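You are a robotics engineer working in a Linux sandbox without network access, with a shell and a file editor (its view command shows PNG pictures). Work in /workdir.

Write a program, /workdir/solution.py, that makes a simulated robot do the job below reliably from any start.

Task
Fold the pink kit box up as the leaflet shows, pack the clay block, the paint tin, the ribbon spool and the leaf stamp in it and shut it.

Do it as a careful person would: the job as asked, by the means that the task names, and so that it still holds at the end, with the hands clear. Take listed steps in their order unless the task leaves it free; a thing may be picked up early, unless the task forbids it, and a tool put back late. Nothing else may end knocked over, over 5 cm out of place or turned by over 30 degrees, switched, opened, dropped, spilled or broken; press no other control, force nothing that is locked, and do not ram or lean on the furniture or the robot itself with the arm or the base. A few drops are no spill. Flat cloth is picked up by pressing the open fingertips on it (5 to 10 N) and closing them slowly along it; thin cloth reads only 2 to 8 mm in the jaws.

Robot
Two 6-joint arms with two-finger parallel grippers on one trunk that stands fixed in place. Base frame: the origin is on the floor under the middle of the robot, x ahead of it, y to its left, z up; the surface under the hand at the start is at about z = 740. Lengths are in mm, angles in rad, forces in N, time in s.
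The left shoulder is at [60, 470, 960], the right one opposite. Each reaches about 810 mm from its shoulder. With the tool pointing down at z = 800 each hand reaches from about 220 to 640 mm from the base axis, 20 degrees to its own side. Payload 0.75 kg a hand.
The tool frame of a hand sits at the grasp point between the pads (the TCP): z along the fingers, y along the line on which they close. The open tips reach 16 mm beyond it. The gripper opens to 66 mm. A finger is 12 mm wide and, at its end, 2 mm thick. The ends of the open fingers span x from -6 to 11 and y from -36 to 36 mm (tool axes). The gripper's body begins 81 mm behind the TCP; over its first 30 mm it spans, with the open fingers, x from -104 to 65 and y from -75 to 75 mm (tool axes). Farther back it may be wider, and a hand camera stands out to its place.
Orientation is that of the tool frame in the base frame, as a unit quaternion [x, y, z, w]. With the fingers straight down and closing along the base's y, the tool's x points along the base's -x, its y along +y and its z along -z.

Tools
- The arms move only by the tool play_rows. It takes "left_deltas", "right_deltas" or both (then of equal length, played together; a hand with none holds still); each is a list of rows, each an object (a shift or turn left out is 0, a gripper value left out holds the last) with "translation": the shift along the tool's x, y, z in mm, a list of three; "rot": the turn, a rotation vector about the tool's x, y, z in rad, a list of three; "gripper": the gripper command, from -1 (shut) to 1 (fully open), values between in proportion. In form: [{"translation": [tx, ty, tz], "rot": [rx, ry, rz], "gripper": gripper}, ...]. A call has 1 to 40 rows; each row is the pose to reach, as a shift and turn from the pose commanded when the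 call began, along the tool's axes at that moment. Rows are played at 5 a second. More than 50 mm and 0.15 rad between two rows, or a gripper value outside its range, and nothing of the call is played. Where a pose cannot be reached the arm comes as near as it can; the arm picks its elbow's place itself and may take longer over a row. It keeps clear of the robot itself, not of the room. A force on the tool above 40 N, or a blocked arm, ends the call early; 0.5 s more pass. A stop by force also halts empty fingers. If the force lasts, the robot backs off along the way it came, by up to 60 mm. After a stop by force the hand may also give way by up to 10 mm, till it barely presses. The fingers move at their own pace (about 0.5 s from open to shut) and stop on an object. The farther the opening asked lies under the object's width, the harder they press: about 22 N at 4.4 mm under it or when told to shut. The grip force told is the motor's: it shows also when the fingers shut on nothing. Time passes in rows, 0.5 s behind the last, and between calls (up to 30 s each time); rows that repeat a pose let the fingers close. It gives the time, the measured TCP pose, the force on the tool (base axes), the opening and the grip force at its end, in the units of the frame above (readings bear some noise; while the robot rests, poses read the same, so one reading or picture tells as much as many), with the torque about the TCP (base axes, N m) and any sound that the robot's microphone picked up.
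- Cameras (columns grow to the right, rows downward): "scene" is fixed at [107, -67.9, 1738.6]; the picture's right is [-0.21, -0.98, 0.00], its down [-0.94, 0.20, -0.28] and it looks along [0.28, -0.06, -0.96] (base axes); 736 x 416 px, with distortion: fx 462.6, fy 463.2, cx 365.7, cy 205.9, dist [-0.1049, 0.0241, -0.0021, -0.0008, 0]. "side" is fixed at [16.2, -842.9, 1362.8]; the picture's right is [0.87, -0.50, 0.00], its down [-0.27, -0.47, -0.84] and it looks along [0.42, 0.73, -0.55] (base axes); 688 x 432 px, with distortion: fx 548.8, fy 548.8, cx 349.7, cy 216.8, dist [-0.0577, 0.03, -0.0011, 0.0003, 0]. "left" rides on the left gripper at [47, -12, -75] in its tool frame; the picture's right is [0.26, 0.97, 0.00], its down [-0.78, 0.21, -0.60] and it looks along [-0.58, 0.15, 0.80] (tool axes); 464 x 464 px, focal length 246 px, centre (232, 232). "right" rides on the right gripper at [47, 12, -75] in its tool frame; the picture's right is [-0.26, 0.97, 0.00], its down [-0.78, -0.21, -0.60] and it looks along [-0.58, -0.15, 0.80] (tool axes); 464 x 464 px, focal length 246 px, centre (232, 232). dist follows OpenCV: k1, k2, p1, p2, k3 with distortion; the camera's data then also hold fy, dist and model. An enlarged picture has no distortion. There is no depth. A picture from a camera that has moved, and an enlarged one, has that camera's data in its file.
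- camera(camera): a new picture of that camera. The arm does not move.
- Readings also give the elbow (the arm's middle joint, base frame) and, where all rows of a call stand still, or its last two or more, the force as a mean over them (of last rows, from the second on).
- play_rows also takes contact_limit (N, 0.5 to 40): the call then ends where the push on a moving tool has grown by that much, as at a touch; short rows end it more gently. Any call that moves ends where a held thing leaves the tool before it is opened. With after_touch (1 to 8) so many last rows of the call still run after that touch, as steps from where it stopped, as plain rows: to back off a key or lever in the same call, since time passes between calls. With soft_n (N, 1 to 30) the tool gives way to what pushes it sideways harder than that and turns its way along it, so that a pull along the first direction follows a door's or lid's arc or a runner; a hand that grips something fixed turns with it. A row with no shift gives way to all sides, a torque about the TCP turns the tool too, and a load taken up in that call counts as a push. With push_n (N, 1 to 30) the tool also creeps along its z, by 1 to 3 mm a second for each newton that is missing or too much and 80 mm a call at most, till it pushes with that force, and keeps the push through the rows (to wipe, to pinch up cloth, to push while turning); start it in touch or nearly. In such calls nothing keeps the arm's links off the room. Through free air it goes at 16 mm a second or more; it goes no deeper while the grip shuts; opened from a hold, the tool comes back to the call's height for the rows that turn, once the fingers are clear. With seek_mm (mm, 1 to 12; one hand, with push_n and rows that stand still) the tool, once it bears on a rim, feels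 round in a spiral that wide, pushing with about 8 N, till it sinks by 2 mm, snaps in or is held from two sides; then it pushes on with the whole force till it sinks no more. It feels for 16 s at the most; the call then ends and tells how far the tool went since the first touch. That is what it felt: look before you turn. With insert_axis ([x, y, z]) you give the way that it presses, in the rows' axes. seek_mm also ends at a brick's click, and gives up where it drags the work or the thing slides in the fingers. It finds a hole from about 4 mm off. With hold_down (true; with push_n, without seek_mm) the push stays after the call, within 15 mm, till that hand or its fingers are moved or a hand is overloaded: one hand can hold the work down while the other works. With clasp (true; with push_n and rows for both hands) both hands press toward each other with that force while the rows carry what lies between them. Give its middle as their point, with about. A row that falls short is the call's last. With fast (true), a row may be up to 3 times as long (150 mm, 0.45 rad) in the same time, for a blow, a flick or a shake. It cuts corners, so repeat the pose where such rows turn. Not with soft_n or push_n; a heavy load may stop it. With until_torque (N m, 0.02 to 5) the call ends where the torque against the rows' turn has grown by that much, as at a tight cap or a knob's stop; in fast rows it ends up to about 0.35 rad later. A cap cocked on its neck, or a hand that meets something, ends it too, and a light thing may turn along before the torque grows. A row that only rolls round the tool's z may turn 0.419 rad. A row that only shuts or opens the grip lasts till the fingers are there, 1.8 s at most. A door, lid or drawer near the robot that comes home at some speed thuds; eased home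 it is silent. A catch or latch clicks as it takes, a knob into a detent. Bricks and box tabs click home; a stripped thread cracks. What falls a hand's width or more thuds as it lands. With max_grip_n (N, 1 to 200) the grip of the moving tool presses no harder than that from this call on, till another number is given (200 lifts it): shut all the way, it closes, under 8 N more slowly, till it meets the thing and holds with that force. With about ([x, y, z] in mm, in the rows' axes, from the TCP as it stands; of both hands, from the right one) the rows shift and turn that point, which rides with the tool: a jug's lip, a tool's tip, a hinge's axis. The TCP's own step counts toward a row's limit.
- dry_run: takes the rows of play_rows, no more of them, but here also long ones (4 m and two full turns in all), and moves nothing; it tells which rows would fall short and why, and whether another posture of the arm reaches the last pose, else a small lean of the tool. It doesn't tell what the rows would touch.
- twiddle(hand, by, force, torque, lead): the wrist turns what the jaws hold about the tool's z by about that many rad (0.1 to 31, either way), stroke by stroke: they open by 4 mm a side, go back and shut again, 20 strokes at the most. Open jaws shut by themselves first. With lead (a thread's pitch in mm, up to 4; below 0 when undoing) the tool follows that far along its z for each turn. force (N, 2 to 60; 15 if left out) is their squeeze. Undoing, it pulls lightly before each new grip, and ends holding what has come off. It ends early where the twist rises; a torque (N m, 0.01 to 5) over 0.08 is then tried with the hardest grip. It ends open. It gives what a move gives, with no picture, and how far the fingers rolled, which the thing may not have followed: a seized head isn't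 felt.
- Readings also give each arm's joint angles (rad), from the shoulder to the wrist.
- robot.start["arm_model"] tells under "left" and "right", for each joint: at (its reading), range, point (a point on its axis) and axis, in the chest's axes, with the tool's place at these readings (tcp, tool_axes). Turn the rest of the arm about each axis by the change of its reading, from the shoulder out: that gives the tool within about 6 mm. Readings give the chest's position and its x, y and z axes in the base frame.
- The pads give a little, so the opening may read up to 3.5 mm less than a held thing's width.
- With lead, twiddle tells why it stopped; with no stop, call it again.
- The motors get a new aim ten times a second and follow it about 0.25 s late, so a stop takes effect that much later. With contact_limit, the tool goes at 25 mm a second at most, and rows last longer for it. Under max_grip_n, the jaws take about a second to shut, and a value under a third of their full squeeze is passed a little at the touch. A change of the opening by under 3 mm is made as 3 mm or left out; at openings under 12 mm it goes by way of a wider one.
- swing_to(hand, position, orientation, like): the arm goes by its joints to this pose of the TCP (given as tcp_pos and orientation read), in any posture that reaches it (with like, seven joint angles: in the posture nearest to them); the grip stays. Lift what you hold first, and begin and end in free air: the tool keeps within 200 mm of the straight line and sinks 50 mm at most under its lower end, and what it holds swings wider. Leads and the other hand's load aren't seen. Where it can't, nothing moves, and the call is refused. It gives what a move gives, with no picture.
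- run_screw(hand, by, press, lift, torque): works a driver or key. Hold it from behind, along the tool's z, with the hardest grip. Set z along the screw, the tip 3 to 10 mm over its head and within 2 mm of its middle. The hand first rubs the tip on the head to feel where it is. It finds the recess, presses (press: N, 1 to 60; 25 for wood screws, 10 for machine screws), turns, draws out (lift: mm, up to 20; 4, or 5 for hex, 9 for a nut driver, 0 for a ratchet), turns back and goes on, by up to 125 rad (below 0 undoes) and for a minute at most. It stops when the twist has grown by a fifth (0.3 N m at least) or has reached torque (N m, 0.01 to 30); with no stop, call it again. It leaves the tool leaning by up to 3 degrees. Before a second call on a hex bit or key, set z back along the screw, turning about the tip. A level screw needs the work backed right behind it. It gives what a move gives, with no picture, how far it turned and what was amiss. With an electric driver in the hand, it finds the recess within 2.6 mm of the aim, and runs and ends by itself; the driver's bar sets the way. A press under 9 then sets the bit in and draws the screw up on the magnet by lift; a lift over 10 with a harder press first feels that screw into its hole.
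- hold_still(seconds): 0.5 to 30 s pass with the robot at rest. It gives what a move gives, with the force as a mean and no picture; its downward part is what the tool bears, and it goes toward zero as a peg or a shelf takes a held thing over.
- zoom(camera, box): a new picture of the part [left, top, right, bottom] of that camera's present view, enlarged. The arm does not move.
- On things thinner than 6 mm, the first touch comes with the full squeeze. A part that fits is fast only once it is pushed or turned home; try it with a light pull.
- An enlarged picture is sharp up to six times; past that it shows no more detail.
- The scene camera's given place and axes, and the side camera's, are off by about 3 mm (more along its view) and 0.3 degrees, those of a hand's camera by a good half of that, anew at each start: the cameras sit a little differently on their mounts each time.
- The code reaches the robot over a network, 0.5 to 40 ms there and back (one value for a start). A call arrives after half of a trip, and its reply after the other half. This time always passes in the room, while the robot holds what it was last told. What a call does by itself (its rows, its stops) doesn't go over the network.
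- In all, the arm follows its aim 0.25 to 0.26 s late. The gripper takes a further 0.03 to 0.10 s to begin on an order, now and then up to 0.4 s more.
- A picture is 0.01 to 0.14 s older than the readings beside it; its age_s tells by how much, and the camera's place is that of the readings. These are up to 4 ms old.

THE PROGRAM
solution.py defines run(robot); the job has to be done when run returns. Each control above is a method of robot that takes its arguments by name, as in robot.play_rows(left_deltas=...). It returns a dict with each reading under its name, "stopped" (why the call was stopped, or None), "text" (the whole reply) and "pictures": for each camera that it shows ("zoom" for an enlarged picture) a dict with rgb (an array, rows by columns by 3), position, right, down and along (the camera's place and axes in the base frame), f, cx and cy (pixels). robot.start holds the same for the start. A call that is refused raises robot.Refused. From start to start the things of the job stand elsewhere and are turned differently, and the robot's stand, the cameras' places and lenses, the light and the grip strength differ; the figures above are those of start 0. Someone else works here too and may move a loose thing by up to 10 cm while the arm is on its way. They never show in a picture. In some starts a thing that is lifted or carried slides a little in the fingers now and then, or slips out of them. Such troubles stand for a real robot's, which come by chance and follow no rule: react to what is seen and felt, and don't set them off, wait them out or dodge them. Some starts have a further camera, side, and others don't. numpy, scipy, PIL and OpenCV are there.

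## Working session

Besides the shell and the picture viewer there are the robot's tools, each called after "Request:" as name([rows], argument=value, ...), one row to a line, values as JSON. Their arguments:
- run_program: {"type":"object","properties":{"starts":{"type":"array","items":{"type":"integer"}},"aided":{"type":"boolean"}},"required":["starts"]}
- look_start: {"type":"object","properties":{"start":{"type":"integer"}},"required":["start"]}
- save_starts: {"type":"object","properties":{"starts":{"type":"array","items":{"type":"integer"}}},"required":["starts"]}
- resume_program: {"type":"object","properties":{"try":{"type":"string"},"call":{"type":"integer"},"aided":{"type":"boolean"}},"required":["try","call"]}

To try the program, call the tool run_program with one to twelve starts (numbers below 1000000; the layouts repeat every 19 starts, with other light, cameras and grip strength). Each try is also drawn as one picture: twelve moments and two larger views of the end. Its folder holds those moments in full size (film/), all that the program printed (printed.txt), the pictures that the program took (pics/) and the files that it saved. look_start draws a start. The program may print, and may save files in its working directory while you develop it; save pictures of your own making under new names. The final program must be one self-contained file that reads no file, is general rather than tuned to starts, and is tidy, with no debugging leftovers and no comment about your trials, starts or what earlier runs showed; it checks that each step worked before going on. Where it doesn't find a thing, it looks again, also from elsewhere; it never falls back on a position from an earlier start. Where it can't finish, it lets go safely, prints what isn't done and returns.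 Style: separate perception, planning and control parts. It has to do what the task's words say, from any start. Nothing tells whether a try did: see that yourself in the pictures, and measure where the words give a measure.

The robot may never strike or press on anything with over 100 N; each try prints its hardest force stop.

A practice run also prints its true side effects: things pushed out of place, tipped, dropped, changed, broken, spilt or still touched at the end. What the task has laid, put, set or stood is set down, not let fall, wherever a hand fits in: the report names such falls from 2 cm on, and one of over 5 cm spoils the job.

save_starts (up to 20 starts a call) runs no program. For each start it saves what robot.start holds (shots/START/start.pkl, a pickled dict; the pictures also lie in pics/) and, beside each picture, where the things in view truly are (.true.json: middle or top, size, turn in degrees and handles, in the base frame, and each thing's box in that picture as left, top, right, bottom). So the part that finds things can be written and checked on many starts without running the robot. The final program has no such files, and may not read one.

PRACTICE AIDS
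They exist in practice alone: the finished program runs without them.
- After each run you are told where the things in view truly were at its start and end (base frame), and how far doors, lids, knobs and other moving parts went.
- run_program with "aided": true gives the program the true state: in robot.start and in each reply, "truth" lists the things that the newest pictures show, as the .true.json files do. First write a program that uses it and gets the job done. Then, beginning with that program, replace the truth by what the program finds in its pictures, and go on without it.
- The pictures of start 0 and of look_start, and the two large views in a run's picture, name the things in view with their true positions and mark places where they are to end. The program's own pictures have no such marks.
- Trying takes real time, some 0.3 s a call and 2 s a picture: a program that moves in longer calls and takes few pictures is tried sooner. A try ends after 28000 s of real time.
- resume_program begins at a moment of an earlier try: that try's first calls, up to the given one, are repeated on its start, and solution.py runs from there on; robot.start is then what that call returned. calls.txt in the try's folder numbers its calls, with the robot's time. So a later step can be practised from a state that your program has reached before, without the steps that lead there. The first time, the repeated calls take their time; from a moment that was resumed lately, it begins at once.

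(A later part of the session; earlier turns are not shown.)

```bash
cd /workdir && cat src/4_control.py; cat tmp/cl.sh; ls runs/074_start100 | head -30
```

```text
# ========================================================================= control

STIFFNESS = np.array([190, 350, 280, 65, 120, 50.0])  # of the joints, N m / rad
BRACING = 0.5                                        # the share of a push that the other hand takes
LOAD_FRICTION = 0.7                                  # the share of a load by which a lifting shoulder's friction grows
MOST_LEAD = 15.0                                     # how far a hand aims beyond its way at the most
ROW_SHIFT, ROW_TURN = 42.0, 0.13                     # the most that one row moves

# A place for the fingertips, with the force that they are to exert there, the row length on the way
# to it, the directions in which they must truly get there, those in which they feel for the work,
# the folds that the hand's camera must show there, the seconds that they stay there, and the part of
# the stroke that it belongs to. A Row is the same in joint angles.
Way = namedtuple("Way", "tip R gap push step firm feel folds dwell part",
                 defaults=(NO_FORCE, ROW_SHIFT, (), (), None, 0, ""))
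EVERY_WAY = tuple(np.eye(3))
Row = namedtuple("Row", "q gap push planted", defaults=(False,))


def friction_band(q):
    """How far each joint's command must lead it, when moving back and when moving forth."""
    reach = UPPER_ARM[0] * np.cos(q[1]) + UPPER_ARM[2] * np.sin(q[1]) + FOREARM * np.sin(q[1] + q[2])
    return (np.array([-4, -9 - 0.077 * reach, -16, -5, -6.5, -6]) / 1000,
            np.array([3, -4, 3.5, 5, 6.5, 6]) / 1000)


class Arm:
    """One arm: its readings, their errors, and the commands that make up for soft joints."""

    def __init__(self, hand, belief, reply):
        self.hand, self.belief = hand, belief
        self.read(reply)
        self.aim, self.lead = Row(self.q, OPEN, NO_FORCE), np.zeros(6)
        self.lose_track()

    def read(self, reply):
        self.q = np.delete(reply[self.hand + "_joint angles"], 2)
        self.tcp = np.array(reply[self.hand + "_tcp_pos"])
        self.R = Rotation.from_quat(reply[self.hand + "_orientation"]).as_matrix()
        self.gap = reply[self.hand + "_finger_gap"]

    def lose_track(self):
        """A stop has set the command to one that keeps the arm where it reads."""
        self.command, self.loaded = self.q + np.mean(friction_band(self.q), 0), self.q
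        self.aim = Row(self.q, self.aim.gap, NO_FORCE)
        self.tracked = False

    def corrected(self, q, tcp, R):
        error = self.belief.hand_error(self.hand, q)
        R = spin(error[3:]) @ R
        return tcp + error[:3] + R @ TIP, R

    @property
    def tip(self):
        """Where the fingertips truly are."""
        return self.corrected(self.q, self.tcp, self.R)[0]

    @property
    def goal(self):
        """Where the fingertips were last sent."""
        return Way(*self.corrected(self.aim.q, *forward(self.hand, self.aim.q)[:2]), self.aim.gap, self.aim.push)

    def joints(self, tip, R):
        """The joint readings at which the hand truly has this pose."""
        q = inverse(self.hand, tip - R @ TIP, R)
        for _ in range(2):
            if q is not None:
                error = self.belief.hand_error(self.hand, q)
                q = inverse(self.hand, tip - R @ TIP - error[:3], spin(-error[3:]) @ R)
        if q is None:
            raise Trouble(f"the {self.hand} hand cannot reach {np.round(tip)}")
        return q

    def spheres(self, rows):
        """Centres and radii of the spheres that hold the hand and forearm, for each row."""
        faults = self.belief.mean[self.belief.index[self.hand]]
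        centres, radii = zip(*(balls(self.hand, row.q + faults[:6], row.gap) for row in rows))
        return np.array(centres) + faults[8:11], np.array(radii)

    def line(self, ways, start=None):
        """Rows that lead the fingertips along straight lines through the ways."""
        rows, last = [], start or self.goal
        for way in ways:
            twist = rotvec(last.R.T @ way.R)
            count = int(max(1, np.ceil(np.linalg.norm(way.tip - last.tip) / way.step),
                            np.ceil(np.linalg.norm(twist) / ROW_TURN), np.ceil(abs(way.gap - last.gap) / 22),
                            np.ceil(np.linalg.norm(way.push - last.push) / 5)))
            for part in np.arange(1, count + 1) / count:
                q = self.joints(last.tip + part * (way.tip - last.tip), last.R @ spin(part * twist))
                rows.append(Row(q, last.gap + part * (way.gap - last.gap), last.push + part * (way.push - last.push)))
            last = way
        return rows

    def sweep(self, start, end, gap):
        """Rows that turn all joints evenly from one posture to another."""
        poses = [forward(self.hand, q) for q in np.linspace(start, end, 9)]
        pace = max(max(np.linalg.norm(b.tcp - a.tcp) / ROW_SHIFT, np.linalg.norm(rotvec(a.R.T @ b.R)) / ROW_TURN)
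                   for a, b in zip(poses, poses[1:]))
        return [Row(q, gap, NO_FORCE) for q in np.linspace(start, end, int(8 * pace) + 2)[1:]]

    def commands(self, rows):
        """Joint commands, with the gap as a seventh value, led by what friction and the push will cost."""
        commands = [np.r_[self.command, self.aim.gap]]
        for row in rows:
            posture = forward(self.hand, row.q)
            wrench = np.r_[row.push, np.cross(posture.R @ TIP, row.push)]
            loaded = row.q + posture.jacobian.T @ wrench / 1000 / STIFFNESS
            low, high = friction_band(row.q)
            low[1] = min(low[1] + LOAD_FRICTION * (loaded[1] - row.q[1]), high[1] - 0.01)
            moving = np.clip((loaded - self.loaded) / 0.002, -1, 1) * (not row.planted)
            self.lead = np.clip(self.lead + np.abs(moving) * (np.where(moving > 0, high, low) - self.lead), low, high)
            self.aim, self.loaded, self.command = row, loaded, loaded + self.lead
            commands.append(np.r_[self.command, row.gap])
        return np.array(commands)

    def strides(self, commands):
        """The step between each two commands, as a share of the longest row allowed."""
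        poses = [forward(self.hand, command) for command in commands]
        return [max(np.linalg.norm(b.tcp - a.tcp) / 48, np.linalg.norm(rotvec(a.R.T @ b.R)) / 0.144)
                for a, b in zip(poses, poses[1:])]

    def deltas(self, commands):
        """All commands after the first, as rows for play_rows."""
        origin, *poses = (forward(self.hand, command) for command in commands)
        return [{"translation": (origin.R.T @ (pose.tcp - origin.tcp)).tolist(),
                 "rot": rotvec(origin.R.T @ pose.R).tolist(),
                 "gripper": float(np.clip(2 * command[6] / OPEN - 1, -1, 1))}
                for pose, command in zip(poses, commands[1:])]


class Rig:
    """Both arms and the cameras."""

    def __init__(self, robot, belief):
        self.robot = robot
        self.arms = {hand: Arm(hand, belief, robot.start) for hand in HANDS}
        self.clicks = 0

    def take(self, reply):
        self.clicks += sum(line.count("click") for line in reply["text"].splitlines() if line.startswith("heard"))
        for arm in self.arms.values():
            arm.read(reply)
        return reply

    def play(self, paths, **options):
        """Play rows for one hand or both."""
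        count = max(map(len, paths.values()))
        commands = {hand: self.arms[hand].commands(rows + rows[-1:] * (count - len(rows)))
                    for hand, rows in paths.items()}
        splits = np.ceil(np.max([self.arms[hand].strides(commands[hand]) for hand in paths], 0) + 1e-6)
        moments = np.concatenate([[0]] + [steps(i, i + 1, 1 / split + 1e-9) for i, split in enumerate(splits)])
        for first in range(0, len(moments) - 1, 40):
            deltas = {hand + "_deltas": self.arms[hand].deltas(np.column_stack(
                [np.interp(moments[first:first + 41], range(count + 1), column) for column in commands[hand].T]))
                for hand in paths}
            try:
                reply = self.take(self.robot.play_rows(**deltas, **options))
                fault = reply["stopped"] or ("out of reach" in reply["text"] and "a pose was out of reach")
            except self.robot.Refused as refusal:
                fault = str(refusal)
            if fault:
                for hand in paths:
                    self.arms[hand].lose_track()
                raise (Slipped if "left the tool" in fault else Trouble)(f"a move ended early: {fault}")

    def move(self, ways, **options):
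        """Lead the fingertips of one hand or both along straight lines."""
        self.play({hand: self.arms[hand].line(path) for hand, path in ways.items()}, **options)

    def stroke(self, hand, ways, holder=None, shows=None):
        """One hand makes a stroke while the other, if it holds the work down, braces against it.

        The hand aims beyond its firm ways by as much as it takes to get there.
        shows(shot, folds) judges the pictures that are taken on the way.
        """
        arm, bracing = self.arms[hand], self.arms[holder or OTHER[hand]]
        hold, held_at = bracing.aim._replace(push=bracing.aim.push * UP, planted=True), bracing.tip
        lead, beyond = np.zeros(3), np.zeros(3)

        def send(path):
            rows = arm.line([way._replace(tip=way.tip + beyond + lead * bool(way.firm)) for way in path])
            holding = [hold._replace(push=hold.push - BRACING * row.push * [1, 1, 0]) for row in rows]
            self.play({hand: rows, holder: holding} if holder else {hand: rows})

        while ways:
            count = next((i + 1 for i, way in enumerate(ways) if way.firm or way.feel or way.folds or way.dwell), len(ways))
            path, last, ways = ways[:count], ways[count - 1], ways[count:]
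            lead = lead * (count == 1)
            for _ in range(3):
                try:
                    send(path)
                except Slipped:
                    if count > 1:
                        raise
                    continue
                miss = last.tip + beyond + (bracing.tip - held_at) * [1, 1, 0] - arm.tip
                miss = sum((axis * (miss @ axis) for axis in last.firm), np.zeros(3))
                lead, path = np.clip(lead + 0.6 * np.clip(miss, -8, 8), -MOST_LEAD, MOST_LEAD), [last]
                if np.linalg.norm(miss) < (4 if ways and ways[0].firm else 2.5):
                    break
            for direction in last.feel:
                beyond, held_at = beyond + direction * np.clip((arm.tip - last.tip - beyond) @ direction, 0, 7), bracing.tip
            if last.folds and not shows(self.shoot(hand), last.folds):
                raise Trouble(f"the card did not follow the {hand} hand")
            if last.dwell:
                self.take(self.robot.hold_still(seconds=last.dwell))

    def lift_off(self, *hands, gap=None):
        """The hands ease off, open to the gap if one is given, and rise from the work."""
        paths = {}
        for hand in hands:
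            arm = self.arms[hand]
            there = arm.goal._replace(tip=arm.tip, push=NO_FORCE)
            opened = there._replace(gap=gap or there.gap)
            rise = max(TABLE_Z + 74 - there.tip[2], 20) * UP
            paths[hand] = [there, opened, opened, opened._replace(tip=there.tip + rise, step=20)]
        self.move(paths, max_grip_n=200)

    def regain_track(self, hand):
        """Give the arm an absolute command, from which later rows can be reckoned. Needs free air."""
        arm = self.arms[hand]
        low, high = friction_band(arm.q)
        q = arm.q + (low + high) / 2
        pose = forward(hand, q)
        self.take(self.robot.swing_to(hand=hand, position=pose.tcp.tolist(),
                                      orientation=Rotation.from_matrix(pose.R).as_quat().tolist(),
                                      like=np.insert(q, 2, 0.0).tolist()))
        arm.command, arm.lead = q, np.clip(q - arm.q, low, high)
        arm.loaded = q - arm.lead
        arm.aim, arm.tracked = Row(arm.loaded, arm.aim.gap, NO_FORCE), True

    def shoot(self, camera):
        view = View(self.robot.camera(camera=camera)["pictures"][camera])
        if camera not in HANDS:
            return Shot(camera, view, None, view.origin)
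        arm = self.arms[camera]
        for side in (1, -1):
            view.hide(arm.tcp + ((FINGER_HULL + [0, arm.gap / 2, 0]) * [1, side, 1]) @ arm.R.T)
        return Shot(camera, view, arm.q, arm.tcp)

#!/bin/bash
# cl.sh run from to : compact log
awk "/$2/,/${3:-ZZZ}/" /workdir/runs/$1/log.txt | grep -v "  try\|^plans" | sed -E 's/ side-=[^#]* inner=[0-9]+//; s/ side-=.* front=[0-9]+//; s/  */ /g; s/\[ /[/g; s/a move ended early: stopped in//; s/: the force.*/ FORCE/; s/; the comm.*//; s/n=[0-9]+ tip //g; s/\.[0-9]([] ])/\1/g; s/left/L/g; s/right/R/g' | cut -c1-${W:-170}
calls.txt
ch_076.pkl
ch_079.pkl
ch_092.pkl
ch_095.pkl
ch_104.pkl
ch_107.pkl
ch_116.pkl
ch_119.pkl
ch_140.pkl
ch_143.pkl
ch_196.pkl
ch_201.pkl
ch_212.pkl
ch_214.pkl
ch_224.pkl
ch_227.pkl
ch_243.pkl
ch_246.pkl
ch_260.pkl
ch_263.pkl
ch_273.pkl
ch_276.pkl
ch_290.pkl
ch_293.pkl
ch_305.pkl
ch_308.pkl
ch_320.pkl
ch_323.pkl
ch_339.pkl
```

```bash
cd /workdir && sed -n 300,492p src/5_planning.py
```

```text
    x, y = np.abs(direction @ R[:, :2])
    return max(6 * x + 2 * y, (6 + length / 4) * x + (2 + length * 0.37) * y - length * direction @ R[:, 2])


def tuck_ways(box, name, closing, pitch, lean, flip):
    """Shut fingers push an ear round till it lies flat against the inside of its wall."""
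    hinge, out, inward = box.crease(name)
    R = tool_axes(box.R @ heading(closing), pitch, lean, flip)

    def way(bent, force=0.0, rise=0.0, step=9):
        normal = swing(out, inward, bent + 90)
        tip = hinge + 31 * swing(out, inward, bent) - (flank(R, normal, 14) + CARD / 2) * normal + (8 + rise) * UP
        return Way(tip, R, 0, force * normal, step)

    first = -18
    flat = way(178, 9)._replace(firm=(inward,))
    return ([way(first, rise=42), way(first, step=15)] + [way(bent, 3) for bent in steps(first, 170, 12)]
            + [flat, flat] + [way(bent, step=15) for bent in steps(178, 66, 20)] + [way(66, rise=42, step=20)])


def astride(inner, outer, lean, flip):
    """The way that has one fingertip at each of two points."""
    span = inner - outer
    pitch = np.degrees(np.arcsin(unit(span)[2]))
    return Way((inner + outer) / 2, tool_axes(unit(span * [1, 1, 0]), pitch, lean, flip), np.linalg.norm(span))


def prop_ways(box, along, lean, flip):
    """One finger presses on the base while the other stands the right-hand wall upright, and lets it go again."""
    def way(height, gap, push=NO_FORCE, step=5):
        R = tool_axes(box.v, np.interp(gap, (36, OPEN), (-10, -3)), lean, flip)
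        return by_pad(box.at(along, -52, CARD + height + 6 * abs(R[2, 0])), -box.v, R, gap, push, step)

    pressing = -HOLD_FORCE * UP
    return (named("down", [way(62, OPEN), way(8, OPEN, step=20), way(0, OPEN, pressing)])
            + named("in", [way(0, gap, pressing) for gap in steps(OPEN, 36, 4.5)])
            + named("out", [way(0, gap, pressing) for gap in steps(36, 52, 4.5)]))


def roll_ways(box, along, lean, flip):
    """One finger raises the front wall and rolls its top over the ears.

    The other stands the left-hand wall upright till its ear is caught, then goes round the corner and backs
    the front wall. Last both shut low down, and lift a little so that the tabs slide over the base.
    """
    def touch(front, top, inner, lever):
        """The point (u, z) of the inner wall at which the finger pushes, and the direction of the push."""
        out, up = np.eye(2)
        point = [91.5, CARD / 2] + 48.5 * swing(out, up, front) + 7 * swing(out, up, front + top)
        return point + lever * swing(out, up, front + top + inner), swing(out, up, front + top + inner + 90)

    def way(bends, v, span, tilt, force, backed=False):
        point, normal = touch(*bends)
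        u, z = point - (3 + 4 * abs(normal[0]) * (not backed)) * normal
        pad, push = box.at(u, v, z), force * (normal[0] * box.u * (not backed) + normal[1] * UP)
        return astride(pad, pad + box.R @ span(u, z), tilt, flip)._replace(push=push, step=7, firm=EVERY_WAY)

    def at_side(bends, v, tilt, force, width=43):
        return way(bends, v, lambda u, z: [np.clip(74 - u, -24, 10), width, np.clip(38 - z, -44, -16)], tilt, force)

    def over(bent, width, side_force):
        bends = (91, bent, inner + 8, np.interp(bent, (max(top, 40), 92), (lever, 34)))
        rolling = at_side(bends, 44, np.interp(bent, (top + 16, 90), (along, -10)), 8, width)
        return rolling._replace(push=rolling.push - side_force * box.v, firm=(box.u, UP))

    def squeeze(u, z, gap, pitch, push, firm=()):
        return Way(box.at(u, 44, z), tool_axes(-box.u, pitch, lean, flip), gap, box.R @ push, 4, firm)

    front, top, inner = (max(box.angles[name], 4) for name in ("front", "top", "inner"))
    lever, force = (np.interp(top + inner, (30, 80), ends) for ends in ((28, 10), (3, 8)))
    first, *rising = [at_side((bent, top, inner, lever), 71, along, force) for bent in np.r_[front, steps(front, 84, 10)]]
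    beside = first._replace(tip=first.tip - 19 * unit(first.push), push=NO_FORCE, firm=(), step=20)
    clear = beside._replace(tip=beside.tip + 22 * box.u)
    rising = [clear._replace(tip=clear.tip + 48 * UP), clear, beside, first._replace(firm=())] + rising
    catching = [at_side((84, top, inner, lever), v, along, force) for v in steps(71, 44, 9)]
    catching += [over(bent, 43, 4) for bent in np.r_[top + 8, steps(top + 8, 68, 14)]]
    rolled = max(inner + 10, 24)
    rolling = [over(bent, 54, 0) for bent in (68, 80, 92)]
    rolling += [way((91, 94, rolled, 36), 44, lambda u, z: [64 * np.cos(angle), 64 * np.sin(angle), -15],
                    np.interp(angle, (0, 1.3), (lean, -10)), 9) for angle in np.radians(np.linspace(75, 0, 6))]
    rolling += [way((90, 94, bent, 37), 44, lambda u, z: [93 - u, 0, (u - 93) / 4], lean, 10, True)
                for bent in (rolled + 2, max(rolled + 2, 36))]
    rolling[-1] = rolling[-1]._replace(dwell=SETTING_TIME)
    rolling += [squeeze(76, z, 37, pitch, (0, 0, -12), EVERY_WAY)
                for z, pitch in ((20, 8), (15, 4), (11, 2), (7, 0)) if z < 48 - 0.7 * rolled]
    rolling += [squeeze(80, 6, 28, 0, (0, 0, -9), (UP,)), squeeze(84, 6, 18, 0, (0, 0, -4), (box.v,))]
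    return (named("raise", rising) + named("catch", catching) + named("roll", rolling)
            + named("squeeze", [squeeze(88, 6, 0, 0, (8, 0, lift)) for lift in (-3, 0, 3, 3, 3, 3)])
            + named("release", [squeeze(88, 6, gap, 0, (0, 0, -down)) for gap, down in ((0, 22), (0, 22), (0, 12), (24, 6))]))


def seat_ways(box, along, lean, flip, u):
    """Shut fingers press on top of the rolled wall and then on its inner edge, which drives the tabs into their slots."""
    R, ways = tool_axes(box.v, lean, 0, flip), []
    for top in (box.at(u, along, 52), box.at(u - 3, along, 52)):
        ways += [Way(top + 7 * UP, R, 0, step=9, firm=(box.u,)), Way(top, R, 0, -10 * UP, 4),
                 Way(top, R, 0, -22 * UP), Way(top, R, 0, -22 * UP), Way(top, R, 0), Way(top + 7 * UP, R, 0)]
    above = Way(box.at(u, along, 76), R, 0, step=12)
    return [above] + ways + [above]


def wall_grip_ways(box, along, lean, flip):
    """The fingers take the rolled front wall from above."""
    R, tip = tool_axes(box.u, 0, lean, flip), box.at(88, along, 28)
    return [Way(tip + 50 * UP, R, 34), Way(tip, R, 34, step=15), Way(tip, R, 0), Way(tip, R, 0)]


def pinch_ways(box, along, lean, flip):
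    """The fingers pinch the foot of the rolled wall, which brings its tabs over their slots."""
    R = tool_axes(box.u, 0, lean, flip)
    foot = Way(box.at(87, along, 4 + 6 * abs(R[2, 0])), R, 34, step=4)
    above = foot._replace(tip=foot.tip + 72 * UP, step=20)
    return ([above, foot._replace(tip=foot.tip + 8 * UP, step=15), foot._replace(firm=EVERY_WAY)]
            + [foot._replace(gap=0)] * 4 + [foot] * 2 + [above])


def lid_lift_ways(box, along, lean, flip, last):
    """The fingers take the right-hand wing and lift the lid by it, which bends the back wall to `last`."""
    def way(bent, gap, rise=0.0, step=14):
        R, t = box.bent({"back": bent}).frames()["lid"]
        pivot = R @ (np.array([along, -82.5, CARD / 2]) + 28 * swing(-np.eye(3)[1], UP, box.angles["wing-"])) + t
        axes = turn(box.v, lean * bent / last) @ tool_axes(box.v, 0, 0, flip)
        return Way(pivot + (8 - rise) * axes[:, 2], axes, gap, step=step)

    first = box.angles["back"]
    return ([way(first, 30, 50), way(first, 30), way(first, 0)] + [way(bent, 0) for bent in np.r_[first, steps(first, last, 6)]]
            + [way(last, 0)._replace(dwell=SETTING_TIME)] + [way(bent, 0) for bent in steps(last, LIFTED_REST, 12)]
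            + [way(LIFTED_REST, 30)] * 2 + [way(LIFTED_REST, 30, 55, 20)])


def on_lid(box, back, lid, along, lean, flip, closing, force=4.0):
    """Shut fingers push the lid's end from outside: their flank on its edge while it is low, then their tips on its face."""
    slope = back + lid
    R, t = box.bent({"back": back, "lid": lid}).frames()["lid"]
    tilt = np.interp(slope, (20, 90, 135, 180), (16, 24, 24, 20))
    axes = turn(box.v, -tilt) @ turn(box.u, lean) @ tool_axes(box.R @ heading(closing), 0, 0, flip)
    touching = max(slope, 90 - tilt + (14 if closing else 20))
    inward, outward = swing(box.u, -UP, touching), swing(box.u, -UP, touching + 90)
    tip = R @ [-314, along, 0] + t + np.interp(slope, (20, 60), (34, 25)) * inward
    return Way(tip + np.abs(outward @ axes[:, :2]) @ [6, 2] * outward, axes, 0, -force * outward, 14)


def lid_ways(box, last, **hand):
    """Shut fingers push the lid from behind: the back wall rises, and then the lid bends over to `last`."""
    back, lid = box.angles["back"], box.angles["lid"]
    bends = [(bent, np.interp(bent, (back, 90), (lid, lid + 10))) for bent in np.r_[back, steps(back, 90, 8)]]
    ways = [on_lid(box, *bend, **hand) for bend in bends + [(90, bent) for bent in steps(lid + 10, last, 6)]]
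    behind = ways[0]._replace(tip=ways[0].tip - 22 * unit(ways[0].push), push=NO_FORCE, step=20)
    return [behind._replace(tip=behind.tip + np.interp(back + lid, (30, 110), (80, 15)) * UP), behind] + ways


def pressing_ways(box, **hand):
    """The lid, with its flap in the box, is pressed shut till its creases have set."""
    shut = on_lid(box, 90, 90, force=0, **hand)
    high, low = (shut._replace(tip=shut.tip + rise * UP, step=step) for rise, step in ((60, 25), (20, 5)))
    return [high] + named("press", [shut._replace(push=-10 * UP, step=6, dwell=SETTING_TIME), shut, low, high])


def shut_ways(box, **hand):
    """The lid is bent over till its flap hangs before the front wall, then on till it is in the box, and pressed shut."""
    return (named("over", lid_ways(box, 50, **hand)) + named("near", [on_lid(box, 90, bent, **hand) for bent in (50, 56, 61)])
            + named("in", [on_lid(box, 90, bent, **hand) for bent in steps(61, 84, 4)]) + pressing_ways(box, **hand)[1:])


def shoehorn_ways(box, along, lean, flip):
    """One finger presses on the front wall's top, and the back of the other scoops the flap into the box.

    The hand leans far out while the flap comes down past the thick part of the finger, and then stands up.
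    """
    def way(tilt, force=0.0, rise=0.0, step=4):
        R = turn(box.v, tilt) @ turn(box.u, lean) @ tool_axes(box.u, 0, 0, flip)
        return by_pad(box.at(86.5, along, 53 + rise + 6 * abs(R[2, 0])), -box.u, R, 9, -force * UP, step)

    last = way(29)
    return (named("down", [way(44, rise=30), way(44, rise=8, step=9)._replace(firm=(box.u,))])
            + named("out", [way(44, 16)]) + named("scoop", [way(tilt, 16) for tilt in steps(44, 29, 3)])
            + named("away", [last, last._replace(tip=last.tip - 50 * last.R[:, 2] + 25 * box.u, step=12)]))


def vantages(hand, points, facing):
    """Places from which a hand's camera looks down on one of the points, turned about that far."""
    def ways(_, point, R):
        return [Way(point + 120 * UP + 45 * unit(R[:, 0] * [1, 1, 0]), R, OPEN)]

    return [Stroke(hand, partial(ways, point=point, R=tool_axes(heading(90 + facing + closing), pitch, lean)),
                   (abs(pitch) + abs(lean - 10) + abs(closing)) / 8)
            for point, closing, pitch, lean in itertools.product(points, (-15, 0, 15), (0, 20, -20), (0, 20, -20))]


def towing(stroke, goal):
    """A stroke that goes on, with its last hold, till the box is at the goal."""
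    def ways(box):
        return stroke.ways(box) + [stroke.ways(between(box, goal, part))[-1] for part in (0.5, 1)]
```

```bash
cd /workdir && cat dev.py; ls runs/074_start100 | tail -n +30 | grep -v "^ch_" | tr '\n' ' '
```

```text
"""development harness: runs stages of the job from src/, with checkpoints and comparisons with the truth"""
import glob,pickle,copy,os,sys,time,traceback,types
M=types.ModuleType('job'); sys.modules['job']=M
exec(compile(''.join(open(f).read() for f in sorted(glob.glob('/workdir/src/[1-9]*.py'))),'ALL','exec'),M.__dict__)
globals().update({k:v for k,v in M.__dict__.items() if not k.startswith('__')})
np.set_printoptions(precision=1,suppress=True,linewidth=220)
TN={'side-':'left side','side+':'right side','front ear-':'left front ear','front ear+':'right front ear','back ear-':'left back ear','back ear+':'right back ear','front':'front wall','top':'wall top','inner':'inner wall','back':'back wall','lid':'lid','wing-':'left lid wing','wing+':'right lid wing','flap':'lid flap'}
class Proxy:
    def __init__(s,r,n=0): s.r=r; s.n=n; s.start=r.start; s.Refused=r.Refused; s.truth={}; s.time=0; s.note(r.start); s.log=open('log.txt','a')
    def note(s,rep):
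        for t in rep.get('truth') or []: s.truth[t['name']]=t
        s.time=rep.get('time',s.time); s.last=rep
    def __getattr__(s,k):
        def f(*a,**kw):
            s.n+=1; rep=getattr(s.r,k)(*a,**kw); s.note(rep)
            for l in rep.get('text','').split('\n'):
                if l.startswith('heard'): (L if 'click' in l else print)('   [%d] %s'%(s.n,l[:110]))
            return rep
        return f
def L(*a): print(*a,file=open('log.txt','a'))
def st(p): return np.array([p@ALONG,p@ACROSS])
def tr(r,k): return r.truth.get('pink kit box '+TN.get(k,'-'),{}).get('now',np.nan)
SEEN={}
def state(job,tag=''):
    r=job.rig.robot; b=job.box; t=r.truth.get('pink kit box'); e=''
    if t: e='err %s'%np.r_[b.origin[:2]-t['centre'][:2],(b.yaw+90-t['yaw']+180)%360-180]
    (L if QUIET else print)(tag,'#%d t=%.0f'%(r.n,r.time),'box',st(b.origin),'%.1f'%b.yaw,e,' '.join('%s=%.0f/%.0f'%(k.replace(' ear','E'),a,tr(r,k)) for k,a in b.angles.items() if (abs(a)>1 or abs(tr(r,k))>2) and (abs(a-SEEN.get(k,(0,0))[0])>2 or abs(tr(r,k)-SEEN.get(k,(0,0))[1])>2)))
    SEEN.update({k:(a,tr(r,k)) for k,a in b.angles.items()})
def save(job,name):
    r=job.rig.robot; job.rig.robot=None; pickle.dump((job,r.n),open(f'ck_{name}.pkl','wb')); job.rig.robot=r
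def load(robot,path):
    job,n=pickle.load(open(path,'rb')); job.rig.robot=Proxy(robot,n); job.rig.__dict__.setdefault('clicks',0)
    if 'scene' not in job.__dict__:
        job.scene=M.Scene(); job.scene.belief,job.scene.loose,job.scene.leaflet=job.belief,job.things,job.leaflet; job.back_raised=False
    if 'things' in job.scene.__dict__:
        job.scene.loose,job.scene.packed={},{}
        for t in job.scene.__dict__.pop('things').values(): job.scene.note(t)
    job.scene.__dict__.setdefault("most_twist",60); job.scene.__dict__.setdefault("edge",145)
    for a in job.arms.values(): a.__dict__.setdefault('command',a.loaded+a.lead)
    SEEN.update({k:(a,np.nan) for k,a in job.box.angles.items()}); return job
NOW=[]
def dump(b,shots,g):
    if not NOW or len(g)<2 or os.environ.get('PAR'): return
    r=NOW[0]; sh=[]
    for s in shots:
        v=copy.copy(s.view); v.smooth=None; v.rgb=cv2.imencode('.png',v.rgb)[1]; v.pink,v.green=np.packbits(v.pink),np.packbits(v.green); sh.append(s._replace(view=v))
    pickle.dump((b,sh,g,{k:tr(r,k) for k in TN}),open('ch_%03d.pkl'%r.n,'wb'))
def hook():
    obs=M.Belief.observe; ch=M.Belief.choose; inside=[]
    def observe(s,shot):
        f=obs(s,shot); L('  try' if inside else 'look',shot.camera,f.matched,round(f.share,2),'sur %.1f'%f.surprise,*(['m',int(misfit(s.corrected(shot),s.box))] if inside else [f.values[:3],np.degrees(f.values[3:6])]),f.values[6:],'' if f.good else 'POOR'); return f
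    M.Belief.observe=observe
    def choose(s,shots,g,*a):
        dump(s,shots,g); inside.append(1); r=ch(s,shots,g,*a); inside.pop(); L('chose',r,len(g),{k:round(s.box.angles[k]) for x in g for k in x}); return r
    M.Belief.choose=choose
    sh=M.Scene.shows
    def shows(s,shot,folds):
        v=s.belief.corrected(shot); b=s.box; r=sh(s,shot,folds)
        L('shows',r,{k:round(a) for k,a in folds.items()},[int(misfit(v,b.bent({n:b.angles[n]+p*(a-b.angles[n]) for n,a in folds.items()}))) for p in (0,.15,.3,.6,.8,1,1.2)]); return r
    M.Scene.shows=shows
    play=M.Rig.play
    def p(s,paths,**k):
        try: play(s,paths,**k)
        except M.Trouble as e: L('T STOP',str(e)[:150]); raise
        finally: L('#%d'%s.robot.n,*['%s n=%d tip %s z%.1f miss %s gap %.1f'%(h,len(r),st(s.arms[h].tip),s.arms[h].tip[2]-740,s.arms[h].tip-s.arms[h].goal.tip,s.arms[h].gap)+' F%.0f,%.0f,%.0f g%.0f'%(*(np.array(s.robot.last.get(h+'_wrist_force',[0,0,0]))@s.arms[h].belief.box.R),s.robot.last.get(h+'_gripper_force',0)) for h,r in paths.items()],'B%s'%np.r_[st(np.array(s.robot.truth['pink kit box']['centre'],float)),s.robot.truth['pink kit box']['yaw']] if s.robot.truth else '',' '.join('%s=%.0f'%(k.replace(' ear','E'),tr(s.robot,k)) for k in TN if abs(tr(s.robot,k))>2))
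    M.Rig.play=p
    bp=M.best_pair
    def b(f,s):
        L('plans',len(f),len(s)); r=bp(f,s); L('pair',*[(x.hand,getattr(x.ways,'keywords',None)) for x in r]); return r
    M.best_pair=b
    bt=M.plan_transfer
    def t(arms,thing,*a):
        r=bt(arms,thing,*a); L('transfer',thing.name,st(thing.foot),'->',st(r[2].foot),r[0].hand,tuple(r[1]),'%.0f'%(r[2].yaw-thing.yaw)); return r
    M.plan_transfer=t
    ft=M.find_thing
    def f(v,name,*a):
        r=ft(v,name,*a); L('thing',name,a[1],st(r[0].foot),r[0].yaw,'%.2f'%r[1]); return r
    M.find_thing=f
hook()
NAMES='side- side+ fear- fear+ front roll bear- bear+ wall flat wing+ wing- flap lift pack shut press'.split()
QUIET=[]
def stages(robot,names,ck=None):
    """names: 'begin', step names or ranges 'a..b' of NAMES, or functions(job)"""
    job=load(robot,ck) if ck else M.Job(Proxy(robot)); todo=[]; NOW[:]=[job.rig.robot]
    for n in names: todo+=NAMES[NAMES.index(n.split('..')[0]):NAMES.index(n.split('..')[1])+1] if isinstance(n,str) and '..' in n else [n]
    steps=dict(zip(NAMES,job.steps()))
    try:
        for n in todo:
            t0=time.process_time(); L('STAGE',n)
            if n in steps: job.carry_out(steps[n])
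            elif isinstance(n,str): getattr(job,n)()
            else: n(job); n=n.__name__
            state(job,n+' cpu%.0f'%(time.process_time()-t0)); save(job,n)
        if QUIET: print('finished')
    except Exception as e:
        del QUIET[:]; print(e if isinstance(e,M.Trouble) else traceback.format_exc()[-700:]); state(job,'FAILED in %s'%n)
    return job
def why(job,strokes,subject,room):
    for s in strokes:
        ways=s.ways(subject); k=getattr(s.ways,'keywords',{})
        try: rows=[Row(job.arms[s.hand].joints(w.tip,w.R),w.gap,NO_FORCE) for w in ways]
        except Trouble: continue
        q=np.array([r.q for r in rows]); sl=np.minimum(q-JOINT_LOW,JOINT_HIGH-q); i,j=np.unravel_index(sl.argmin(),sl.shape)
        c,r=job.arms[s.hand].spheres(rows); f=FINGERS
        parts=dict(chest=np.maximum(c[...,0]-CHEST,c[...,2]-880)-15-r,wall=WALL-8-c@ALONG-r,fing=room.for_fingers.query(c[:,:f])[0]-r[:,:f],body=room.for_body.query(c[:,f:])[0]-r[:,f:]-6,table=c[:,f:,2]-740-r[:,f:]-6)
        print(s.hand,{a:b for a,b in k.items() if a not in('size','name','last')},'slack %.2f way%d q%d'%(sl.min(),i,j+1),' '.join('%s %.0f@%d,%d'%(n,p.min(),*np.unravel_index(p.argmin(),p.shape)) for n,p in parts.items() if p.min()<20))
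def trace(job,names,chunk=1):
    """from now on strokes run in short calls and are logged"""
    r=job.rig.robot; stroke=M.Rig.stroke.__wrapped__ if hasattr(M.Rig.stroke,'__wrapped__') else M.Rig.stroke; play=M.Rig.play; ctx={}
    def s(rig,hand,ways,holder_=None,shows=None):
        holder=holder_ or OTHER[hand]
        ctx.update(hand=hand,holder=holder,box=job.box,c0=np.array(r.truth['pink kit box']['centre']),h0=rig.arms[holder].tip,y0=r.truth['pink kit box']['yaw'])
        def p(rig,paths,**k):
            for i in range(0,len(paths[hand]),chunk):
                play(rig,{h:x[i:i+chunk] for h,x in paths.items()},**k); A=rig.arms[hand]; b=ctx['box']; t=r.truth['pink kit box']
                I=lambda v:','.join('%d'%round(x) for x in v); L('T at',I(b.local(A.tip)),'push',I(A.goal.push@b.R),'lag',I((A.goal.tip-A.tip)@b.R),'gap %.0f/%.0f'%(A.aim.gap,A.gap),'|',' '.join('%.0f'%tr(r,n) for n in names),'| box',I((t['centre']-ctx['c0'])@b.R),'%.0f'%(t['yaw']-ctx['y0']),'F %.0f %.0f'%tuple(np.linalg.norm(r.last[h+'_wrist_force']) for h in (hand,holder)))
                if ctx.get('joints') or getattr(M,'JOINTS',0): L('J q',np.round(1000*A.q).astype(int),'err',np.round(1000*(A.q-A.aim.q)).astype(int),'load',np.round(1000*(A.loaded-A.aim.q)).astype(int),'lead',np.round(1000*A.lead).astype(int),'F',np.array(r.last[hand+'_wrist_force'])@b.R)
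        M.Rig.play=p
        try: stroke(rig,hand,ways,holder_,shows)
        finally: M.Rig.play=play
    s.__wrapped__=stroke; M.Rig.stroke=s
def untrace(job): M.Rig.stroke=M.Rig.stroke.__wrapped__
def sync(job):
    """a replay may have gone otherwise than the first run: take new bearings"""
    for h in HANDS: job.arms[h].read(job.rig.robot.start); job.arms[h].lose_track(); job.rig.regain_track(h)
    job.survey()
def show(job,tag):
    r=job.rig.robot; job.rig.shoot('scene'); T=r.truth; z=lambda n:T['pink kit box '+n]['centre'][2]
    L('T',tag,'t=%.0f'%r.time,'lid z',z('lid'),'flap z',z('lid flap'),*['%s=%.1f'%(n,tr(r,n)) for n in ('back','lid','flap','wing-','wing+','back ear+','back ear-')])
ck_bear+.pkl ck_bear-.pkl ck_begin.pkl ck_fear+.pkl ck_fear-.pkl ck_flap.pkl ck_flat.pkl ck_front.pkl ck_lift.pkl ck_pack.pkl ck_roll.pkl ck_side+.pkl ck_side-.pkl ck_wall.pkl ck_wing+.pkl ck_wing-.pkl film film.png log.txt pics printed.txt solution.py 
```

```bash
cd /workdir && cat runs/074_start104/printed.txt; W=200 tmp/cl.sh 074_start104 'transfer leaf' | tail -60
```

```text
packing the things: a move ended early: stopped in row 5 (right hand): the held thing left the tool; the commanded pose is now the measured one
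packing the things: the leaf stamp is not to be found
packing the things: the leaf stamp is not to be found
packing the things: the leaf stamp is not to be found
packing the things: the leaf stamp is not to be found
packing the things: the leaf stamp is not to be found
packing the things: the leaf stamp is not to be found
packing the things: the leaf stamp is not to be found
packing the things: the leaf stamp is not to be found
packing the things: the leaf stamp is not to be found
packing the things: the leaf stamp is not to be found
packing the things did not work
FAILED in pack #633 t=1568 box [282.2 297.2] 60.5 err [-0.3  0.4  0.5] back=12/15 lid=1/-2
thing clay block 9 [214 253] 358 0.00
thing ribbon spool 9 [176 279] 0 0.00
thing paint tin 9 [203 340] 0 0.00
thing leaf stamp 130 [29 406] 192 0.42
thing clay block 130 [47 556] 50 0.67
thing ribbon spool 130 [42 567] 0 0.18
thing paint tin 130 [109 561] 0 0.49
#619 R [-86 452] z240 miss [-1 -1 0] gap 66 F6,-3,2 g0 B[282 297 150. ] back=15 wing-=90 wing+=89 flap=75
chose True 1 {}
thing clay block 9 [302 253] 330 0.90
thing ribbon spool 9 [226 279] 0 0.87
thing paint tin 9 [250 340] 0 0.94
thing leaf stamp 400 [228 281] 258 0.57
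#621 L [447 342] z114 miss [-3 0 -5] gap 66 F1,13,-0 g0 B[282 297 150. ] back=15 wing-=90 wing+=89 flap=75
look L 173 0.96 sur 0 [0 0 -0] [0. -0. 0.] [-0 -0 -0. 0. -0. 0. ] 
thing clay block 9 [214 253] 358 0.00
thing ribbon spool 9 [176 279] 0 0.00
thing paint tin 9 [203 340] 0 0.00
thing leaf stamp 130 [647 387] 186 0.31
thing clay block 130 [657 393] 6 0.33
thing ribbon spool 130 [644 393] 0 0.13
thing paint tin 130 [638 378. ] 0 0.20
#623 L [439 27] z167 miss [0 1 -2] gap 66 F-0,-7,-1 g0 B[282 297 150. ] back=15 wing-=90 wing+=89 flap=75
chose True 1 {}
thing clay block 9 [302 253] 330 0.90
thing ribbon spool 9 [226 279] 0 0.87
thing paint tin 9 [250 340] 0 0.94
thing leaf stamp 400 [228 281] 258 0.57
#625 L [345 258] z115 miss [-0 1 -4] gap 66 F4,13,-1 g0 B[282 297 150. ] back=15 wing-=90 wing+=89 flap=75
look L 521 0.96 sur 0 [0 0. -0] [0. -0. 0.] [-0 -0 -0. -0 -0 -0. ] 
thing clay block 9 [301 254] 332 0.89
thing ribbon spool 9 [226 279] 0 0.82
thing paint tin 9 [250 340] 0 0.90
thing leaf stamp 130 [226 282] 250 0.56
#627 L [438 26] z169 miss [-0 1 -1. ] gap 66 F-1,-6,0 g0 B[282 297 150. ] back=15 wing-=90 wing+=89 flap=75
chose True 1 {}
thing clay block 9 [302 253] 330 0.91
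thing ribbon spool 9 [226 279] 0 0.87
thing paint tin 9 [250 340] 0 0.94
thing leaf stamp 400 [228 281] 258 0.57
#629 R [33 389] z122 miss [2 0 2] gap 66 F-5,0,1 g0 B[282 297 150. ] back=15 wing-=90 wing+=89 flap=75
look R 228 0.89 sur 0 [0. 0 0. ] [0. 0. 0.] [0. -0 -0. -0. 0. -0. ] 
thing clay block 9 [214 253] 358 0.00
thing ribbon spool 9 [176 279] 0 0.00
thing paint tin 9 [203 340] 0 0.00
thing leaf stamp 130 [-74 309. ] 330 0.41
thing clay block 130 [-91 537] 72 0.57
thing ribbon spool 130 [-87 536. ] 0 0.12
thing paint tin 130 [-38 596] 0 0.46
#631 R [-87 452. ] z240 miss [-2 -1 0] gap 66 F4,-3,0 g0 B[282 297 150. ] back=15 wing-=90 wing+=89 flap=75
chose True 1 {}
thing clay block 9 [302 253] 330 0.90
thing ribbon spool 9 [226 279] 0 0.86
thing paint tin 9 [250 340] 0 0.94
thing leaf stamp 400 [228 281] 258 0.57
chose True 1 {}
thing clay block 9 [302 253] 330 0.90
thing ribbon spool 9 [226 279] 0 0.86
thing paint tin 9 [250 340] 0 0.94
thing leaf stamp 400 [228 281] 258 0.57
```

View /workdir/runs/074_start104/film.png

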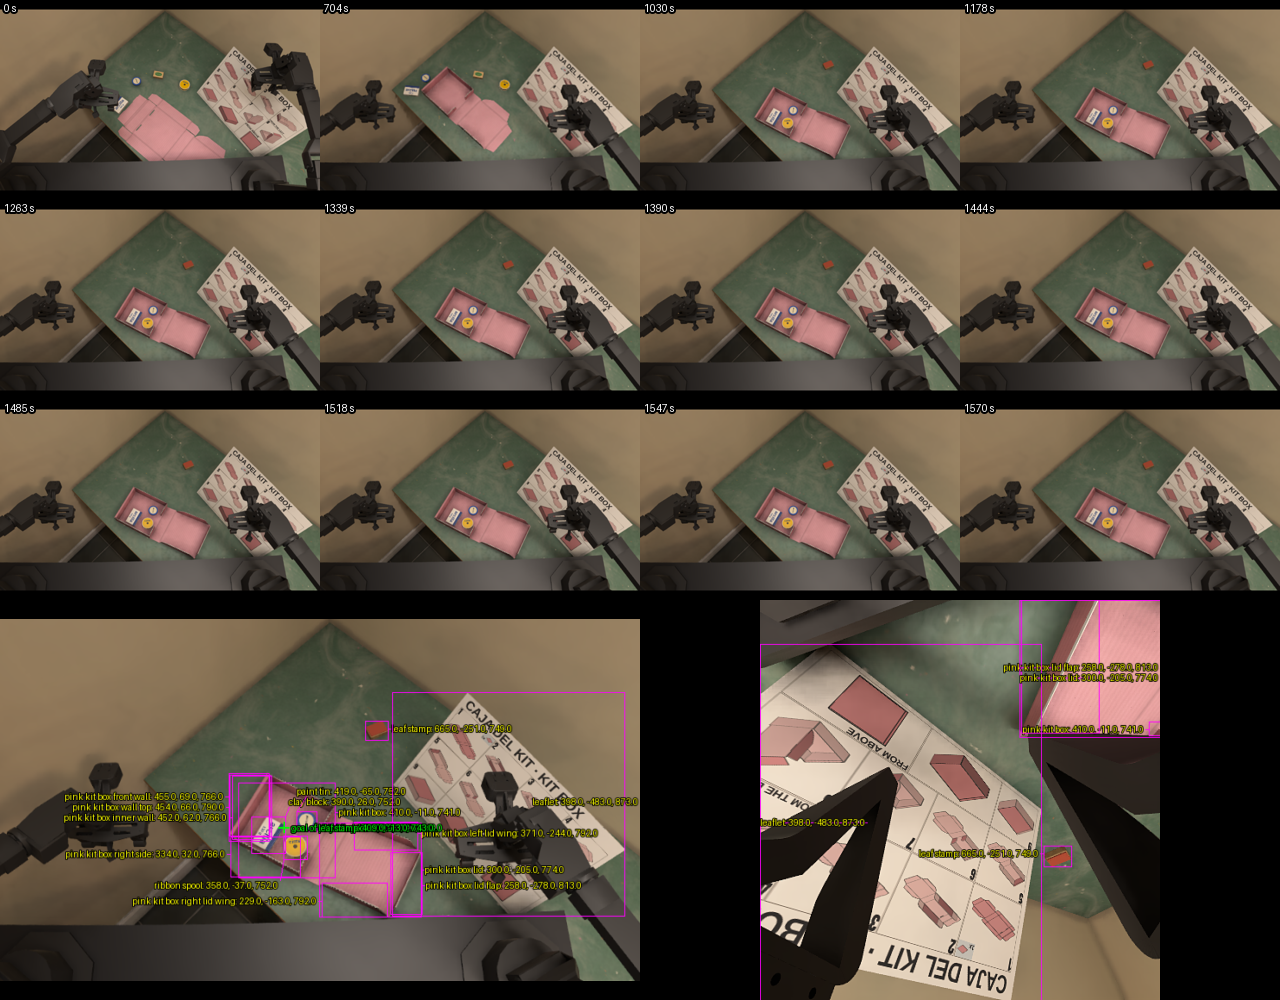

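```bash
cd /workdir && grep -n "transfer\|STOP" runs/074_start104/log.txt | cut -c1-200; W=200 tmp/cl.sh 074_start104 'STAGE pack' | grep -B14 -A6 "STOP" | head -50
```

```text
46:transfer clay block [389.3 250.6] -> [548. 206.] left (90, 0, 0, 1) -60
62:transfer paint tin [419.7 394.1] -> [548. 302.] left (240, 0, 38, 1) 30
302:T STOP a move ended early: stopped in row 1 (left hand): the held thing left the tool; the commanded pose is now the measured one
305:T STOP a move ended early: stopped in row 2 (left hand): the held thing left the tool; the commanded pose is now the measured one
313:T STOP a move ended early: stopped in row 2 (left hand): the held thing left the tool; the commanded pose is now the measured one
656:transfer clay block [543.1 205.3] -> [294.8 258.9] left (90, 0, 0, 1) -112
675:transfer paint tin [544.5 298.5] -> [251.7 343.5] left (90, 0, -30, 1) 300
694:transfer ribbon spool [230.9 544.8] -> [226.2 278. ] right (60, 0, 0, 1) 390
713:transfer leaf stamp [364.6 496. ] -> [320.7 330.9] right (270, 0, -38, 1) -78
719:T STOP a move ended early: stopped in row 5 (right hand): the held thing left the tool; the commanded pose is now the measured one
#369 R [225 276] z79 miss [-1 0 0] gap 61 F-2,0,-4 g0 B[282 297 150. ] back=15 wing-=90 wing+=89 flap=75
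chose True 1 {}
#371 R [-83 451] z241 miss [0 1 1] gap 66 F5,-3,1 g0 B[282 297 150. ] back=15 wing-=90 wing+=89 flap=75
chose True 1 {}
thing leaf stamp 9 [364 496. ] 258 0.89
thing clay block 9 [302 252] 330 0.91
thing paint tin 9 [249 340] 0 0.94
thing ribbon spool 9 [226 278. ] 0 0.86
transfer leaf stamp [364 496. ] -> [320 330] R (270, 0, -38, 1) -78
#373 R [367 492. ] z74 miss [-1. 4 -5] gap 56 F-9,7,1 g0 B[282 297 150. ] back=15 wing-=90 wing+=89 flap=75
thing leaf stamp 25 [363 496] 256 0.87
#375 R [364 493] z5 miss [-1 2 -2] gap 56 F-11,7,4 g0 B[282 297 150. ] back=15 wing-=90 wing+=89 flap=75
#376 R [366 495] z5 miss [1 3 -2] gap 33 F-2,1,3 g10 B[282 297 150. ] back=15 wing-=90 wing+=89 flap=75
#377 R [361 493] z32 miss [-4 0 -5. ] gap 33 F7,-4,-4 g10 B[282 297 150. ] back=15 wing-=90 wing+=89 flap=75
T STOP  row 5 (R hand): the held thing L the tool
#378 R [350 458] z94 miss [0 -0 -0] gap 15 F7,-5,1 g0 B[282 297 150. ] back=15 wing-=90 wing+=89 flap=75
#379 R [348 457] z110 miss [-2 -0 -3] gap 27 F-2,1,-3 g0 B[282 297 150. ] back=15 wing-=90 wing+=89 flap=75
chose True 1 {}
#382 R [-87 451] z238 miss [-2 -1 -1] gap 66 F6,-3,2 g0 B[282 297 150. ] back=15 wing-=90 wing+=89 flap=75
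chose True 1 {}
thing leaf stamp 9 [333 480] 340 0.04
```

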